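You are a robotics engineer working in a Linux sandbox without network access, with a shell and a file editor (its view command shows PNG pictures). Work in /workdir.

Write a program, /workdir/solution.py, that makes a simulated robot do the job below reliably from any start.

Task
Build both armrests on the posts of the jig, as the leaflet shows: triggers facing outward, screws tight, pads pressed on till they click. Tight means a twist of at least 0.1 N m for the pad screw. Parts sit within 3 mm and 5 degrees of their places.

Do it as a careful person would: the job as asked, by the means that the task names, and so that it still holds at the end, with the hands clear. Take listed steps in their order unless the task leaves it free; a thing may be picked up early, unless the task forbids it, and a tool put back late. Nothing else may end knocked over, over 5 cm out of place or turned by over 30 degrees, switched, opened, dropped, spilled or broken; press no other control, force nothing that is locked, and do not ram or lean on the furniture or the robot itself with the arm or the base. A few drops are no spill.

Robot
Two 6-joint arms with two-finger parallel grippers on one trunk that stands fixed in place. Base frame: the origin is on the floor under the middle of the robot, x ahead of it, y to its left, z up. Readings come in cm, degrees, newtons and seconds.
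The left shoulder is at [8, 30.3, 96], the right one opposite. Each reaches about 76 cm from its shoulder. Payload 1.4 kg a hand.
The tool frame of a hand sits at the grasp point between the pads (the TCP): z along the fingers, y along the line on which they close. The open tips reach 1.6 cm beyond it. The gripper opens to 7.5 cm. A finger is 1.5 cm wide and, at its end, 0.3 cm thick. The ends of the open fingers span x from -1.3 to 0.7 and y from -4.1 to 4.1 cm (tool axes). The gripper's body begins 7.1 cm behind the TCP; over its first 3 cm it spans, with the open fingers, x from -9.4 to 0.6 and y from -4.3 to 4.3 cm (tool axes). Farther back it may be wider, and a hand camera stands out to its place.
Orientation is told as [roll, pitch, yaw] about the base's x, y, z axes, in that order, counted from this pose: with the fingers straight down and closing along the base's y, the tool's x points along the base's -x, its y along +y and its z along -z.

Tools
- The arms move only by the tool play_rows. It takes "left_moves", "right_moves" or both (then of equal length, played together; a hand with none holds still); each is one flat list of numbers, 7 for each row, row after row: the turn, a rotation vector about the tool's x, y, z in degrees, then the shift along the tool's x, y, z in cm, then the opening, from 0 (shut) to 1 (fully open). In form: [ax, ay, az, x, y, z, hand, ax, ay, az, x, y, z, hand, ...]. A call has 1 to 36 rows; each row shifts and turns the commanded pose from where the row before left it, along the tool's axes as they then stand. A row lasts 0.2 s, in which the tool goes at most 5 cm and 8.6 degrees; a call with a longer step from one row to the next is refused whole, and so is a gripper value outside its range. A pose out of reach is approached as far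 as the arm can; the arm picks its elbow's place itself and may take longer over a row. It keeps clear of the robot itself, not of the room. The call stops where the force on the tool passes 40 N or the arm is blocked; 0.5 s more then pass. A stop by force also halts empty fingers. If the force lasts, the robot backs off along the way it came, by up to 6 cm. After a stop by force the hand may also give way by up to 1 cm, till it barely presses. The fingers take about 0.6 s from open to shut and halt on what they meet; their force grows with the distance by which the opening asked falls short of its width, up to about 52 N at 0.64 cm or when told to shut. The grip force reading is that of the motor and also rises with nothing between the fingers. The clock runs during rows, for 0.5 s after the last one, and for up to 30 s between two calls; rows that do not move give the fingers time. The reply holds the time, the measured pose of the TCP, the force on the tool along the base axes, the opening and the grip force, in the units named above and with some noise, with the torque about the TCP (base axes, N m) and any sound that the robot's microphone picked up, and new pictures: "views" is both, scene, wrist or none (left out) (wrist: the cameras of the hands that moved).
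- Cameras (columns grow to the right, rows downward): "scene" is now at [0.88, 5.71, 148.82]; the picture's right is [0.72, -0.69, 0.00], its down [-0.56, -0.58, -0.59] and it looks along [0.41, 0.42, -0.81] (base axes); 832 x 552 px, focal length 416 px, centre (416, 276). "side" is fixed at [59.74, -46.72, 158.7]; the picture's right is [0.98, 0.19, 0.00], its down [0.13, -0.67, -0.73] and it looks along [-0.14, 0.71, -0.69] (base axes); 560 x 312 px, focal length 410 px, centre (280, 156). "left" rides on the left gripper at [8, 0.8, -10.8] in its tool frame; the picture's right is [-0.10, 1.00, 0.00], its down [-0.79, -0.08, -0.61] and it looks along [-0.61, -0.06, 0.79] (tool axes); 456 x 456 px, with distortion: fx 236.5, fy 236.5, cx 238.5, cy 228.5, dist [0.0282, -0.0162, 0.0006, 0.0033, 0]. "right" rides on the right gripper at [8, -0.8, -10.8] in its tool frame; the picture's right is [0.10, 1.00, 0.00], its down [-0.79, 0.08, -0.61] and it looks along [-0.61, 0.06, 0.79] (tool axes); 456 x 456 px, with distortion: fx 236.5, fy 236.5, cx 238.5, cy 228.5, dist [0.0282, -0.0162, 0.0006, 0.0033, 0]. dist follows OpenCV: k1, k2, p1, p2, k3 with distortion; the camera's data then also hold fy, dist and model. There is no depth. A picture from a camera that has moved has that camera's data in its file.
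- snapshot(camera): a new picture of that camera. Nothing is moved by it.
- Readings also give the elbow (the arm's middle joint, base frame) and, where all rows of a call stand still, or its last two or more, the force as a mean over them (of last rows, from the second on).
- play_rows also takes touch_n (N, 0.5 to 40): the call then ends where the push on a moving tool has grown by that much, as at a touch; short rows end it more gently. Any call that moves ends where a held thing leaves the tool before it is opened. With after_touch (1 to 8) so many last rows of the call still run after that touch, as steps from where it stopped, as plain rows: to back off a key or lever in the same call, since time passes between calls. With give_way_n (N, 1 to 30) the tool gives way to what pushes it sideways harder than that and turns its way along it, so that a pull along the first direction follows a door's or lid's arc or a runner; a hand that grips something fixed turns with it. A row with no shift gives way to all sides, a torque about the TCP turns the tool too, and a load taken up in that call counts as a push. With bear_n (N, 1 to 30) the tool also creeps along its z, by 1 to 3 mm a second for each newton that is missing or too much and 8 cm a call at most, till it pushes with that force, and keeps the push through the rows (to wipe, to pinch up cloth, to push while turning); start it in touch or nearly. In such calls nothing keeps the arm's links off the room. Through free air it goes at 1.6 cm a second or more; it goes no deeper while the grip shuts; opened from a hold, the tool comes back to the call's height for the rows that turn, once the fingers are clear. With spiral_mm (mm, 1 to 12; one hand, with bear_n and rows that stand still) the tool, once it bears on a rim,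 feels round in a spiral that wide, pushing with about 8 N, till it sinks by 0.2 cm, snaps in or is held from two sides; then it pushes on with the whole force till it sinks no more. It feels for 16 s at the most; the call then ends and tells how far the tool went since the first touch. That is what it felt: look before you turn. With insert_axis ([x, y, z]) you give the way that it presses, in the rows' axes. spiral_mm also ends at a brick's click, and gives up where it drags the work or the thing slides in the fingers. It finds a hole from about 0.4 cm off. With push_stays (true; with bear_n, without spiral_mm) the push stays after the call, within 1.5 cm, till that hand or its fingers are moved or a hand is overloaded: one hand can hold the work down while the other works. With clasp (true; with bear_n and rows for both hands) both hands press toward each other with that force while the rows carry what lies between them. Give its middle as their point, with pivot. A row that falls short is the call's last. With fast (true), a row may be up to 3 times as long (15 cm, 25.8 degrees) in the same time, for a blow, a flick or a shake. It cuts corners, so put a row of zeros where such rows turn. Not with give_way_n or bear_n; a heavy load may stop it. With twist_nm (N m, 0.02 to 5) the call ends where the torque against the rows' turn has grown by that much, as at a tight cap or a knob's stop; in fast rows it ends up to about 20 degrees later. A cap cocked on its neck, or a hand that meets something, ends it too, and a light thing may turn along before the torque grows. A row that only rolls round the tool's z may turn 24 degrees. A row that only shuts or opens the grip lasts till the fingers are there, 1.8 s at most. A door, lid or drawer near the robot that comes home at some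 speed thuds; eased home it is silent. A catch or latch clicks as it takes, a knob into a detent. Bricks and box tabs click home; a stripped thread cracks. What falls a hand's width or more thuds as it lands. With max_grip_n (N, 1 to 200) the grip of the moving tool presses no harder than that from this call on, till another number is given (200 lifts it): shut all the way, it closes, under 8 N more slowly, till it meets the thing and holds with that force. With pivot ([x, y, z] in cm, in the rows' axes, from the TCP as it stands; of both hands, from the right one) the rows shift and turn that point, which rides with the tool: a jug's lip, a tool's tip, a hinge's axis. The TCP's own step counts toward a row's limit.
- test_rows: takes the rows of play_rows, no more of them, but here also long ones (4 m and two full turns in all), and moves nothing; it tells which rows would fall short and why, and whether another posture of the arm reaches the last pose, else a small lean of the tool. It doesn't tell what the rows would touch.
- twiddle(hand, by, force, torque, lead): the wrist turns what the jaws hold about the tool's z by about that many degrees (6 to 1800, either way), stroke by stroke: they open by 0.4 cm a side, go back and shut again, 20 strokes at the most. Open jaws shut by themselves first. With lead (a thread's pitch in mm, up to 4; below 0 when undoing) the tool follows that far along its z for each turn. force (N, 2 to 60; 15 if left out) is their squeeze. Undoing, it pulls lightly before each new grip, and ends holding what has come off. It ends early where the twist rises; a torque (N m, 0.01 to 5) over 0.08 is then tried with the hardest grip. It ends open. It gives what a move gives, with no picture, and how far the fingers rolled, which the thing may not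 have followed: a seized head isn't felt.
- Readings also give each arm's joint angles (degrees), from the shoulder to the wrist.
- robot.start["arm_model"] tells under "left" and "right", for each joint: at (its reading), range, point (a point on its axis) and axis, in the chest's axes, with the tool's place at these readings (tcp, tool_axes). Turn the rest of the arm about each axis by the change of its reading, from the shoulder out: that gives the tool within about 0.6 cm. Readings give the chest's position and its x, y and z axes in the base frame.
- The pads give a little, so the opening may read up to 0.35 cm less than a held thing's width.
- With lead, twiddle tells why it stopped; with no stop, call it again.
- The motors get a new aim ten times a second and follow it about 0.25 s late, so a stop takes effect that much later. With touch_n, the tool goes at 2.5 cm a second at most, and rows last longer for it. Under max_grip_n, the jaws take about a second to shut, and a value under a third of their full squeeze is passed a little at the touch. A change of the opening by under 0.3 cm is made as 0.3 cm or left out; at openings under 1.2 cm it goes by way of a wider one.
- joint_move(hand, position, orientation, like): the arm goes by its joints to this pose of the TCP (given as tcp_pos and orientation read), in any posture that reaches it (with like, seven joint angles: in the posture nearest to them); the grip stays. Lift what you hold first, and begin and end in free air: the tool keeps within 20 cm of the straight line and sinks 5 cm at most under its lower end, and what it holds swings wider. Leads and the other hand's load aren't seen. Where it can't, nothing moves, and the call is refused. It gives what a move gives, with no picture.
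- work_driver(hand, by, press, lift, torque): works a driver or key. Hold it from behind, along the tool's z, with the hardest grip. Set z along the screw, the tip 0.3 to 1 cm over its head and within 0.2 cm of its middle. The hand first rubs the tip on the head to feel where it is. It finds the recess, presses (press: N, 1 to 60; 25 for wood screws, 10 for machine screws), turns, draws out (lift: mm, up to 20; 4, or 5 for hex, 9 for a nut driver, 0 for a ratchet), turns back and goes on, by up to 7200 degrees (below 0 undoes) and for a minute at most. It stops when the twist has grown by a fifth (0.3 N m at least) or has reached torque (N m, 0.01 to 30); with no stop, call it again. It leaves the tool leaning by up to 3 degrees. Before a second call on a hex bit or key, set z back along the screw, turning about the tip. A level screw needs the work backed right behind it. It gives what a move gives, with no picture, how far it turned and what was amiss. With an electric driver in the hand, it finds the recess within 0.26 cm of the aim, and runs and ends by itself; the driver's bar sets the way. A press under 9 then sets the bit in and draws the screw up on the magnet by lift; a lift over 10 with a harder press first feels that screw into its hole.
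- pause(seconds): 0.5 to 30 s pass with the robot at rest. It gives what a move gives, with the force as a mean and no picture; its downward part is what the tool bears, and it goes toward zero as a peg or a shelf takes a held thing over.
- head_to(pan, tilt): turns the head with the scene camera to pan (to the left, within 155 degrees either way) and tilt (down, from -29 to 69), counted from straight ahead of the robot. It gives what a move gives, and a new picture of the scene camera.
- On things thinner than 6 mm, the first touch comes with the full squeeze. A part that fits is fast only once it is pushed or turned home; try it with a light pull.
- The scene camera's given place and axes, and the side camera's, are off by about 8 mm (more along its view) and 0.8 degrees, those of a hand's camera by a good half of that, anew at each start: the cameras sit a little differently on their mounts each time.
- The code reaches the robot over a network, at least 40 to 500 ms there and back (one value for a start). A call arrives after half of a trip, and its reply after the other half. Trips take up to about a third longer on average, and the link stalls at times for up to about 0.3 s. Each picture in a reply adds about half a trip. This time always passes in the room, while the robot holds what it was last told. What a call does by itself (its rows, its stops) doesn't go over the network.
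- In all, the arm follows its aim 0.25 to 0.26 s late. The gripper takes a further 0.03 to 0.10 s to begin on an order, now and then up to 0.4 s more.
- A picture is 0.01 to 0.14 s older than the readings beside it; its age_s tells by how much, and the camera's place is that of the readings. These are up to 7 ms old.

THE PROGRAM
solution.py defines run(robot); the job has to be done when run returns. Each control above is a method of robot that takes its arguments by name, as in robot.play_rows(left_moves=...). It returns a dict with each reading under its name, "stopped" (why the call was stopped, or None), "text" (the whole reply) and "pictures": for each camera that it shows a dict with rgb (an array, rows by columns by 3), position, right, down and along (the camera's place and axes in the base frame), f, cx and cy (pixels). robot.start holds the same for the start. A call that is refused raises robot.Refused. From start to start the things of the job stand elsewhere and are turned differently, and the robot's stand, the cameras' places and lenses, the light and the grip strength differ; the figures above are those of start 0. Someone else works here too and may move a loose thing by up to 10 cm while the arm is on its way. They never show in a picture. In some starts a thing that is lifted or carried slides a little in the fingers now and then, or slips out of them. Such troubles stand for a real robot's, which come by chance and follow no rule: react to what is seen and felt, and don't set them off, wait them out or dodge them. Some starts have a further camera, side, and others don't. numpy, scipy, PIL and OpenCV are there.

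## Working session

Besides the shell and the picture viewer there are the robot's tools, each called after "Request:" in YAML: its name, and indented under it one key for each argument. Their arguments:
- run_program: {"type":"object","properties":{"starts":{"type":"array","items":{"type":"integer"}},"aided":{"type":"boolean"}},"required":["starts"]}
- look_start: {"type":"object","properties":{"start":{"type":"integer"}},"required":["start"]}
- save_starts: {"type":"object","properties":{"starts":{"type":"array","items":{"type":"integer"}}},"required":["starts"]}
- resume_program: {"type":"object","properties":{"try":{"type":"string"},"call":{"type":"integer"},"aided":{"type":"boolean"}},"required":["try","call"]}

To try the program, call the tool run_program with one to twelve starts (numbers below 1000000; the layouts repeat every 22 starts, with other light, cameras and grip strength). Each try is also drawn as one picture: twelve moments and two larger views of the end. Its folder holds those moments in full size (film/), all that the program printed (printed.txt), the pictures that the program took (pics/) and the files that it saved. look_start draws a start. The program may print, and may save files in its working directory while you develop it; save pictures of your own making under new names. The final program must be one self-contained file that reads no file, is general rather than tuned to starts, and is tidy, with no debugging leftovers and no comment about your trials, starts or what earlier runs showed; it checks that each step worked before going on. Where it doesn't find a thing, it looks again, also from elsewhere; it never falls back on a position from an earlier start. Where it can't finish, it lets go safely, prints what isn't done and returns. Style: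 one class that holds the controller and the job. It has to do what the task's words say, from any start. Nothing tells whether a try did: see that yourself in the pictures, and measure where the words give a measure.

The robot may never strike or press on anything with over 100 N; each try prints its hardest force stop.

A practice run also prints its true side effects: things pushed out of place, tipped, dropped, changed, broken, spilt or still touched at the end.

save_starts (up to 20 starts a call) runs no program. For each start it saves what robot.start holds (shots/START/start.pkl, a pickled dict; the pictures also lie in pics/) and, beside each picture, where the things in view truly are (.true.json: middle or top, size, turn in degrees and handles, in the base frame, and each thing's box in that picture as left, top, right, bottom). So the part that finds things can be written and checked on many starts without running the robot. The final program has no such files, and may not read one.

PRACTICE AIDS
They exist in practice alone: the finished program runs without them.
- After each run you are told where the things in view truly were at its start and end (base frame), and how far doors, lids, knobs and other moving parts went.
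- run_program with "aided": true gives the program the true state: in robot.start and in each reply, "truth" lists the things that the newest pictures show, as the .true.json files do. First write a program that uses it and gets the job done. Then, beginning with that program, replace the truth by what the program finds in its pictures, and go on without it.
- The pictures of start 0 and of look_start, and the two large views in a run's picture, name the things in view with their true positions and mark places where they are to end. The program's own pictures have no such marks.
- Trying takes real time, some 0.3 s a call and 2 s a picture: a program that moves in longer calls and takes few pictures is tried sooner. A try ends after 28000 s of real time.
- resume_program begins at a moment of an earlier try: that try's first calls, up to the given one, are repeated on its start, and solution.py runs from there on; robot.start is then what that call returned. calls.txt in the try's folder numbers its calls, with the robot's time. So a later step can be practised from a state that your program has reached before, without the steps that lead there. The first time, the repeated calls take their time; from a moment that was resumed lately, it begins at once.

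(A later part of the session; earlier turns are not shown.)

```bash
cd /workdir && grep "truth" runs/090_start108/notes.txt | sed -n 7,18p | sed 's/col([^)]*)//g;s/tri([^)]*)//g' | cut -c1-330; grep -v "  settle\|  probe\|measured\|stock\|slid\|  out\|  run\|truth\|inspected\|SLOW" runs/090_start108/notes.txt | sed -n '/MOVE plate/,/TIGHT/p' | cut -c1-130 | head -70
```

```text
123   truth   
175   truth    
204   truth     spr(55.5 -15.0 85.8 y48 t0)
233   truth   spr(55.6 -1.0 85.8 y87 t0)   spr(55.5 -15.0 85.8 y48 t0)
284   truth   spr(55.6 -1.0 85.8 y87 t0) pla(55.5 -15.0 86.4 y-90 t0)   spr(55.5 -15.1 85.8 y48 t0)
314   truth   spr(55.6 -1.1 85.8 y89 t0) pla(55.5 -15.0 86.4 y-90 t0)   spr(55.5 -15.1 85.8 y48 t0) pla(55.6 -1.0 86.4 y-90 t0)
342   truth   spr(55.6 -1.1 85.8 y89 t0) pla(55.5 -15.0 86.4 y-90 t0)   spr(55.5 -15.1 85.8 y48 t0) pla(55.6 -1.0 86.4 y-90 t0) scr(59.1 -15.0 87.6 y-165 t1)
345   truth   spr(55.6 -1.1 85.8 y89 t0) pla(55.5 -15.0 86.4 y-89 t0)   spr(55.5 -15.0 85.8 y60 t0) pla(55.6 -1.0 86.4 y-90 t0) scr(59.2 -15.0 86.3 y-165 t0)
362   truth   spr(55.6 -1.1 85.8 y89 t0) pla(55.5 -15.0 86.4 y-89 t0)   spr(55.5 -15.0 85.8 y60 t0) pla(55.6 -1.0 86.4 y-90 t0)
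375   truth   spr(55.6 -1.1 85.8 y89 t0) pla(55.5 -15.0 86.4 y-89 t0)   spr(55.5 -15.0 85.8 y60 t0) pla(55.6 -1.0 86.4 y-90 t0)
406   truth   spr(55.6 -1.1 85.8 y89 t0) pla(55.5 -15.0 86.4 y-89 t0)   spr(55.5 -15.0 85.8 y60 t0) pla(55.6 -1.0 86.4 y-90 t0) scr(59.2 -15.0 86.3 y-165 t0) scr(52.0 -14.9 87.7 y165 t1)
409   truth   spr(55.6 -1.1 85.8 y89 t0) pla(55.4 -15.0 86.4 y-89 t0)   spr(55.5 -15.0 85.8 y60 t0) pla(55.6 -1.0 86.4 y-90 t0) scr(59.2 -15.0 86.3 y-165 t0) scr(52.0 -15.0 86.3 y164 t0)
236 MOVE plate [38 17] right 1.68 (-1, 'plate') False [53 60 66 31 85 -12] [16 37 78 42 98 18]
239 pre-grasp [0.96] [0.09 0.09 0.00] [0.02 0.00 0.03 0.05 0.02 -0.02]
243 gripped [-0.09 0.01 -0.06 -0.07 -0.21 -0.00] 3.98 33.70
255 hover [-0.08 0.00 1.25] [-0.97 0.71 -0.04]
261 hover [-0.07 0.13 1.15] [0.24 0.07 -0.05]
267 hover [-0.04 0.09 1.21] [0.47 -0.07 -0.16]
269 probed [0.01 -0.11 0.40] [0.00 0.00]
274 hover [-0.08 -0.11 0.38] [0.35 0.45 0.03]
280 hover [-0.01 -0.04 0.32] [0.20 0.30 0.05]
280 down [-0.01 -0.04 0.32]
284 INSERTED plate 0.96 [0.10 -0.01]
284 CHECKPOINT 0284 t=876 real=870
286 clutter 0.07 -1.40 False
286 MOVE plate [54 -28] right 2.47 (1, 'plate') False [-6.03 37 114 -2.95 72 -27] [34 44 70 36 110 31]
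287 pre-grasp [0.92] [0.02 0.05 -0.01] [-0.07 -0.00 -0.10 0.01 -0.27 -0.01]
291 gripped [-0.02 -0.06 -0.10 0.39 0.13 -0.06] 3.98 33.80
303 hover [0.11 -0.07 1.38] [-0.14 -0.93 0.08]
306 probed [-0.06 0.15 0.36] [0.00 0.00]
310 hover [0.01 0.02 0.39] [0.62 -0.42 0.05]
310 down [0.01 0.02 0.39]
314 INSERTED plate 0.97 [0.01 0.06]
314 CHECKPOINT 0314 t=964 real=952
316 MOVE screw [42 -25] right 2.91 (-1, 3.6) False [-13 49 98 46 66 61] [17 31 102 -2.23 106 13]
317 pre-grasp [1.00 1.00] [0.00 -0.09 -0.00] [0.01 0.00 -0.02 0.00 0.01 -0.00]
323 gripped [-0.02 0.01 0.08 0.07 -0.47 -0.17] 0.97 32.20
334 hover [-0.12 0.10 1.91] [0.39 -0.61 0.07]
337 hover [-0.03 0.06 1.87] [-0.39 -0.39 0.40]
338 probed [-0.00 -0.03 0.90] [0.01 -0.08]
339 unrelaxed [0.00 -0.04 0.77] 0.37
340 down [0.04 -0.05 0.75]
342 CHECKPOINT 0342 t=1052 real=1048
345 SCREW 0.61 (np.float32(0.012), np.False_) right 0.96
345 CHECKPOINT 0345 t=1068 real=1059
346 MOVE screw [42 -21] right 5.96 None False [11 28 126 5.63 86 -10] [-4.71 15 145 15 70 -76]
347 pre-grasp [0.84 0.84] [0.18 0.06 0.00] [0.01 0.00 0.01 0.00 -0.01 0.01]
352 gripped [0.02 -0.01 0.01 0.27 -0.13 0.02] 0.97 32.60
362 CHECKPOINT 0362 t=1132 real=1130
363 MOVE screw [23 -22] right 5.88 None False [38 34 130 39 99 -20] [7.56 27 142 22 112 -63]
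364 pre-grasp [0.95 0.95] [0.14 0.03 0.00] [0.00 0.01 0.00 -0.00 -0.00 0.00]
368 gripped [0.03 0.03 0.10 -0.33 0.46 -0.27] 0.97 34.50
375 CHECKPOINT 0375 t=1181 real=1181
376 MOVE screw [25 -30] right 2.71 (-1, -3.6) False [0.47 39 121 46 92 -3.60] [21 19 120 -7.69 109 16]
377 pre-grasp [1.00 1.00] [-0.00 -0.01 -0.00] [0.01 0.00 -0.01 -0.01 0.01 0.01]
390 gripped [-0.12 -0.02 0.05 -0.08 -0.35 0.03] 0.97 29.60
401 hover [-0.09 -0.03 2.06] [-0.93 0.71 0.43]
403 probed [-0.04 -0.22 0.75] [-0.01 -0.16]
403 unrelaxed [-0.04 -0.22 0.75] 0.28
404 down [-0.05 -0.20 0.78]
406 CHECKPOINT 0406 t=1268 real=1272
409 SCREW 0.98 (np.float32(0.009), np.False_) right 0.99
409 CHECKPOINT 0409 t=1285 real=1286
410 MOVE screw [31 -28] right 3.74 (1, -3.6) False [-30 20 160 -6.05 64 102] [33 45 77 13 117 24]
411 pre-grasp [1.00 1.00] [0.14 -0.10 -0.00] [0.00 -0.01 -0.00 0.01 0.01 -0.00]
417 gripped [-0.03 -0.09 0.02 -0.12 0.03 0.22] 0.97 33.00
430 hover [-0.06 -0.16 1.96] [-0.83 -0.84 1.49]
433 hover [0.14 -0.02 1.88] [0.66 0.06 1.04]
437 hover [-0.02 -0.04 1.87] [0.19 -0.01 1.18]
441 hover [0.13 -0.07 1.92] [0.02 -0.01 1.78]
442 probed [0.02 0.06 0.66] [0.00 0.05]
442 unrelaxed [0.02 0.06 0.66] 0.26
443 down [0.05 0.08 0.67]
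445 CHECKPOINT 0445 t=1384 real=1390
448 SCREW 0.57 (np.float32(0.011), np.False_) right 0.97
448 CHECKPOINT 0448 t=1400 real=1399
449 MOVE screw [28 -36] right 2.72 (1, 3.6) False [-55 38 132 33 62 49] [24 38 83 26 63 -35]
450 pre-grasp [0.83 0.83] [0.14 -0.01 -0.00] [-0.00 -0.01 -0.00 -0.00 0.00 0.01]
463 gripped [-0.11 -0.04 0.09 0.10 -0.45 -0.01] 0.94 31.40
476 hover [-0.09 -0.16 1.62] [1.37 0.46 0.63]
482 hover [0.16 -0.24 1.71] [-1.12 -1.13 2.85]
486 hover [-0.02 -0.17 1.59] [-0.07 -1.72 0.75]
```

```bash
cd /workdir && grep -v "  settle\|  probe\|stock\|slid\|  out\|  run\|truth\|inspected\|SLOW\|measured" runs/090_start108/notes.txt | sed -n '/^476 hover/,/TIGHT/p' | cut -c1-110 | awk '{printf "%s | ", $0} END{print ""}' | sed 's/0\.\([0-9]\)/.\1/g' | cut -c1-5200; grep "truth" runs/090_start108/notes.txt | sed -n 19,23p | sed 's/col([^)]*)//g;s/tri([^)]*)//g' | cut -c1-330; python3 mo.py 6 215 090_108:473 090_108:476 090_108:486 090_108:495 090_108:497 090_108:499 090_108:501; ls runs/090_start108/o4[6-9]* runs/090_start108/o5[01]* | xargs -n1 basename | tr '\n' ' '
```

```text
476 hover [-.09 -.16 1.62] [1.37 .46 .63] | 482 hover [.16 -.24 1.71] [-1.12 -1.13 2.85] | 486 hover [-.02 -.17 1.59] [-.07 -1.72 .75] | 492 hover [.11 -.24 1.78] [.76 -1.18 -.68] | 493 probed [.36 -.23 .70] [-.03 -.08] | 493 unrelaxed [.36 -.23 .70] .26 | 494 down [.41 -.23 .59] | 496 CHECKPOINT 0496 t=1527 real=1567 | 498 SCREW .55 (np.float32(.048), np.False_) right .99 | 499 SCREW .56 (np.float32(.094), np.False_) right .98 | 500 SCREW .44 (np.float32(.029), np.False_) right .89 | 500 RETRIEVE right 8.35 False [29 54 50 54 77 -29] | 508 gripped [.05 -.02 -.04 -.25 .58 -.04] .97 32.70 | 516 CHECKPOINT 0516 t=1609 real=1668 | 517 MOVE screw [28 -11] right 2.76 (1, 3.6) False [43 58 84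 68 92 -4.30] [37 35 93 12 119 30] | 518 pre-grasp [.95 1.00] [-.15 -.15 .00] [-.00 -.00 .00 -.00 .00 .00] | 523 gripped [.03 .01 .12 .02 .72 .05] .97 3.50 | 534 hover [-.00 .03 1.95] [.34 -.01 .07] | 535 probed [-.02 .01 1.48] [-.04 .11] | 538 rubbed [-.05 .02] [-.03 .14 1.39] | 541 rubbed [-.05 -.01] [-.00 .14 1.53] | 544 rubbed [-.06 .04] [-.09 .17 1.49] | 548 hover [.15 .03 2.01] [-.33 .67 -1.36] | 551 hover [.08 -.01 2.00] [.15 .63 -1.88] | 554 probed [.06 -.11 1.42] [-.04 .11] | 557 rubbed [-.07 -.00] [-.10 .12 1.43] | 560 rubbed [-.12 .02] [-.19 .16 1.49] | 563 rubbed [-.05 .04] [-.16 .12 1.48] | 570 hover [.03 -.03 1.93] [-.18 .56 -1.47] | 571 probed [.06 -.08 1.45] [-.08 .11] | 574 rubbed [-.13 .05] [-.05 .06 1.42] | 577 rubbed [-.13 .05] [-.02 -.01 1.44] | 580 rubbed [-.11 .07] [-.10 .13 1.47] | 584 hover [-.08 -.07 1.80] [-.43 .61 -1.68] | 587 hover [-.02 .11 1.71] [.48 1.43 -1.86] | 593 hover [.12 .00 1.95] [-.22 .42 -1.72] | 598 hover [.05 -.04 1.94] [-1.02 -.08 -2.33] | 599 probed [.02 -.15 1.46] [-.07 .13] | 602 rubbed [-.06 .06] [-.05 .02 1.36] | 605 rubbed [-.01 .08] [.10 -.02 1.51] | 608 rubbed [-.07 .06] [-.07 .08 1.40] | 616 hover [.10 -.11 1.91] [.45 -.71 -2.84] | 619 hover [.12 .02 1.82] [-.18 .13 -2.04] | 620 probed [.09 -.00 1.42] [.03 .12] | 623 rubbed [.04 .05] [.11 .07 1.48] | 626 rubbed [.05 .07] [.12 .10 1.44] | 629 rubbed [.06 .06] [.08 .10 1.40] | 636 hover [.05 .01 1.92] [.16 -.53 -3.50] | 637 probed [.04 -.04 1.40] [-.05 .16] | 640 rubbed [-.04 .09] [-.03 .07 1.42] | 643 rubbed [.00 .10] [.04 -.02 1.49] | 646 rubbed [.02 .09] [-.04 .06 1.46] | 652 hover [.33 -.02 1.97] [.31 .20 -1.42] | 656 hover [.15 -.10 2.01] [-.22 -.05 -1.65] | 657 probed [.21 -.24 1.41] [.06 .02] | 660 rubbed [.04 -.06] [.06 -.13 1.42] | 663 rubbed [-.00 -.07] [.00 -.15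 1.49] | 666 rubbed [.01 -.08] [.05 -.11 1.46] | 671 hover [.08 .10 1.56] [-.28 .43 -2.97] | 672 probed [.14 -.05 1.48] [.07 .17] | 675 rubbed [.16 .08] [.18 .05 1.41] | 678 rubbed [.13 .08] [.17 .09 1.46] | 681 rubbed [.16 .10] [.18 .14 1.45] | 689 hover [.15 -.24 2.04] [-.47 -.29 -2.02] | 690 probed [.11 -.28 1.44] [.08 -.07] | 693 rubbed [.20 -.18] [.28 -.24 1.43] | 696 rubbed [.23 -.22] [.31 -.14 1.48] | 699 rubbed [.21 -.08] [.11 .07 1.21] | 704 hover [.46 -.06 1.82] [-.22 -.94 -1.48] | 708 hover [.22 -.17 1.88] [-.76 -.53 -1.64] | 714 hover [.36 .05 1.65] [.01 .68 -1.61] | 717 hover [.32 -.05 1.69] [-.22 .11 -1.51] | 718 probed [.32 -.11 1.20] [.29 -.01] | 721 rubbed [.10 -.06] [.17 -.06 1.13] | 724 rubbed [.10 -.06] [.08 .10 .50] | 724 unrelaxed [.08 .10 .50] .33 | 725 down [.09 .09 .50] | 727 CHECKPOINT 0727 t=2119 real=2761 | 729 SCREW .56 (np.float32(.011), np.False_) right .86 | 729 CHECKPOINT 0729 t=2132 real=2770 | 730 driver 3.12 [148 .89 224 .88] [.02 .10 .01 .00 -.00 .41] [.06 -.00 .04 .03 .06 -.02] | 737 gripped [.10 -.10 .06 .16 .17 .03] 4.17 | 738   drawn 1 [.18 .01 2.16 .07 -.72 -.02] [-3.6, .0, -4.5] | 739   drawn 2 [.18 .04 2.99 .13 -.67 .02] [-2.6, -.2, -5.3] | 740   drawn 3 [.17 .02 4.05 .13 -.76 .04] [-3.2, -1.0, -3.6] | 741   drawn 4 [.19 .03 4.63 .18 -.49 -.02] [.3, .5, -3.5] | 742   drawn 5 [.21 .04 6.25 .24 -.86 -.01] [-1.8, .0, -3.3] | 743   drawn 6 [.35 .05 6.98 .24 -.93 -.02] [1.7, .2, -3.6] | 744   drawn 7 [.40 .18 8.48 .47 -1.40 .19] [.4, .3, -3.4] | 745   drawn 8 [.57 .24 9.48 .54 -1.52 .28] [4.6, 1.1, -2.2] | 754 hover [-.26 -.17 1.36] [-.08 -.06 .34] | 760 hover [.00 .03 1.37] [.21 .01 1.35] | 763 hover [.00 -.05 1.42] [.19 .01 1.51] | 769 bit [-.01 -.02 .53] | 776 !! stopped None ['heard: click'] | 780 run True [-.07 .01 -.21] [.03,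 -.05, .03] | 781 TIGHT 1 -3.60 | 
445   truth   spr(55.6 -1.1 85.8 y89 t0) pla(55.4 -15.0 86.4 y-89 t0)   spr(55.5 -15.0 85.8 y60 t0) pla(55.6 -1.0 86.4 y-90 t0) scr(59.2 -15.0 86.3 y-165 t0) scr(52.0 -15.0 86.3 y164 t0) scr(59.2 -0.9 87.6 y-73 t1)
448   truth   spr(55.6 -1.0 85.8 y90 t0) pla(55.4 -15.0 86.4 y-89 t0)   spr(55.5 -15.0 85.8 y60 t0) pla(55.5 -1.0 86.4 y-89 t0) scr(59.2 -15.0 86.3 y-165 t0) scr(52.0 -15.0 86.3 y164 t0) scr(59.2 -1.0 86.3 y-73 t0)
496   truth   spr(55.7 -1.0 85.8 y92 t0) pla(55.4 -15.0 86.4 y-89 t0)   spr(55.5 -15.0 85.8 y60 t0) pla(55.8 -1.0 86.4 y-90 t0) scr(52.0 -15.0 86.3 y164 t0) scr(59.2 -1.0 86.3 y-73 t0) scr(52.2 -1.2 87.4 y-92 t22)
516   truth   spr(55.6 -1.1 85.8 y91 t0) pla(55.4 -15.0 86.4 y-89 t0)   spr(55.5 -15.0 85.8 y60 t0) pla(55.6 -1.1 86.4 y-92 t0) scr(52.0 -15.0 86.3 y164 t0) scr(59.2 -1.0 86.3 y-73 t0) scr(52.1 -0.8 86.3 y-95 t28)
727   truth   spr(55.5 -1.2 86.6 y65 t56) pla(55.4 -15.0 86.4 y-89 t0)   spr(55.5 -15.0 85.8 y60 t0) pla(55.5 -0.8 86.4 y-90 t0) scr(59.2 -15.0 86.3 y-165 t0) scr(52.0 -15.0 86.3 y164 t0) scr(59.2 -1.0 86.3 y-74 t0) scr(52.0 -0.9 86.8 y-135 t4)
o469_measured_0.jpg o469_measured_1.jpg o476_measured_0.jpg o476_measured_1.jpg o482_measured_0.jpg o482_measured_1.jpg o486_measured_0.jpg o486_measured_1.jpg o492_measured_0.jpg o492_measured_1.jpg o498_SCREW_0.jpg o499_SCREW_0.jpg o500_SCREW_0.jpg o518_pre-grasp_0.jpg 
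```

```bash
cd /workdir; ls; wc -l src/*; cat mo.py | head -40
```

```text
__pycache__
ba1.pkl
ba1.py
ba2.py
blk.py
blk2.py
body_fit.py
cal.pkl
cal2.pkl
cands.pkl
cfg.py
column_err.npy
dev.json
dev.py
devb.py
dv.py
e1.py
e2.py
e3.py
e4.py
e5.py
e_a.py
e_b.py
ed.py
err1.py
err2.py
exp_body.py
fallback_v11.py
fg1.py
fg2.py
final.py
full.py
full_rake.py
hk.py
hk2.py
hk3.py
hv.sh
hy.py
insp
jigs.pkl
jigviews.pkl
kin.py
knock.py
lay.py
light.py
lin.pkl
lint.py
lp.py
mk.py
mo.py
notes.txt
nt.sh
off.py
off2.py
ov.py
p1.py
p2.py
p_a.py
pad_err.npy
pics
plate_err.npy
rel.json
rel_code.py
rel_exp.py
replay.py
resume.json
rr.sh
runs
scan.py
scr_err.py
shape.py
shape2.py
sheet.py
shots
sim.py
sim_a.txt
sim_b.txt
slips.py
sm.py
sm.sh
solution.py
sp.py
spring_err.npy
src
src_drag
src_v1
src_v10
src_v11
src_v12
src_v2
src_v3
src_v4
src_v5
src_v6
src_v7
src_v8
src_v9
start0
stub.py
sw.py
t1.py
t10.py
t11.py
t12.py
t13.py
t14.py
t15.py
t16.py
t17.py
t18.py
t19.py
t2.py
t20.py
t21.py
t22.py
t23.py
t24.py
t25.py
t26.py
t27.py
t28.py
t29.py
t3.py
t30.py
t31.py
t32.py
t33.py
t34.py
t35.py
t36.py
t37.py
t38.py
t39.py
t4.py
t40.py
t41.py
t42.py
t43.py
t44.py
t45.py
t46.py
t47.py
t48.py
t49.py
t5.py
t50.py
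t51.py
t52.py
t53.py
t54.py
t55.py
t56.py
t57.py
t58.py
t59.py
t6.py
t60.py
t61.py
t62.py
t63.py
t7.py
t70.py
t71.py
t72.py
t73.py
t74.py
t75.py
t76.py
t77.py
t8.py
t80.py
t81.py
t82.py
t83.py
t84.py
t85.py
t86.py
t87.py
t88.py
t89.py
t9.py
t90.py
t_63.py
t_65.py
t_bl.py
t_cut.py
t_cut2.py
t_f.py
t_f2.py
t_g.py
t_g2.py
t_g3.py
t_h.py
t_h2.py
t_h3.py
t_in.py
t_in2.py
t_in3.py
t_in4.py
t_l.py
t_lf.py
t_m.py
t_n2.py
t_nudge.py
t_pb.py
t_q.py
t_r.py
t_r2.py
t_rel.py
t_rel2.py
t_s.py
t_sl.py
t_st.py
t_top.py
t_top2.py
t_top3.py
t_top4.py
t_top5.py
t_top6.py
t_top7.py
t_top8.py
t_tum.py
t_tw.py
t_v.py
t_vio.py
t_w.py
tab.py
tr.py
trigger_err.npy
trk0.py
tw.py
v
vis0.py
x1.py
x10.py
x11.py
x12.py
x13.py
x14.py
x15.py
x16.json
x16.py
x17.py
x18.py
x2.py
x3.py
x4.py
x5.py
x6.py
x7.py
x8.py
x9.py
   219 src/a_geo.py
   248 src/b1_shapes.py
    89 src/b2_models.py
   274 src/b3_vision.py
   188 src/b4_detect.py
   406 src/c_motion.py
   374 src/d_look.py
   165 src/e_plan.py
   601 src/f_job.py
   172 src/g_main.py
  2736 total
import sys,glob,cv2
from vis0 import tile
# mo.py cols size run:call ...
F=[f for a in sys.argv[3:] for f in sorted(glob.glob('runs/%s/o%03d_*.jpg'%(a.split(':')[0].replace('_','_start'),int(a.split(':')[1]))))]
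tile([cv2.resize(cv2.imread(f),(int(sys.argv[2]),)*2,interpolation=cv2.INTER_AREA) for f in F],int(sys.argv[1]),labels=[f.split('/')[1][9:]+' '+f.split('/')[-1][1:-4] for f in F])
import shutil;shutil.copy('v/a.png','v/b.png')
```

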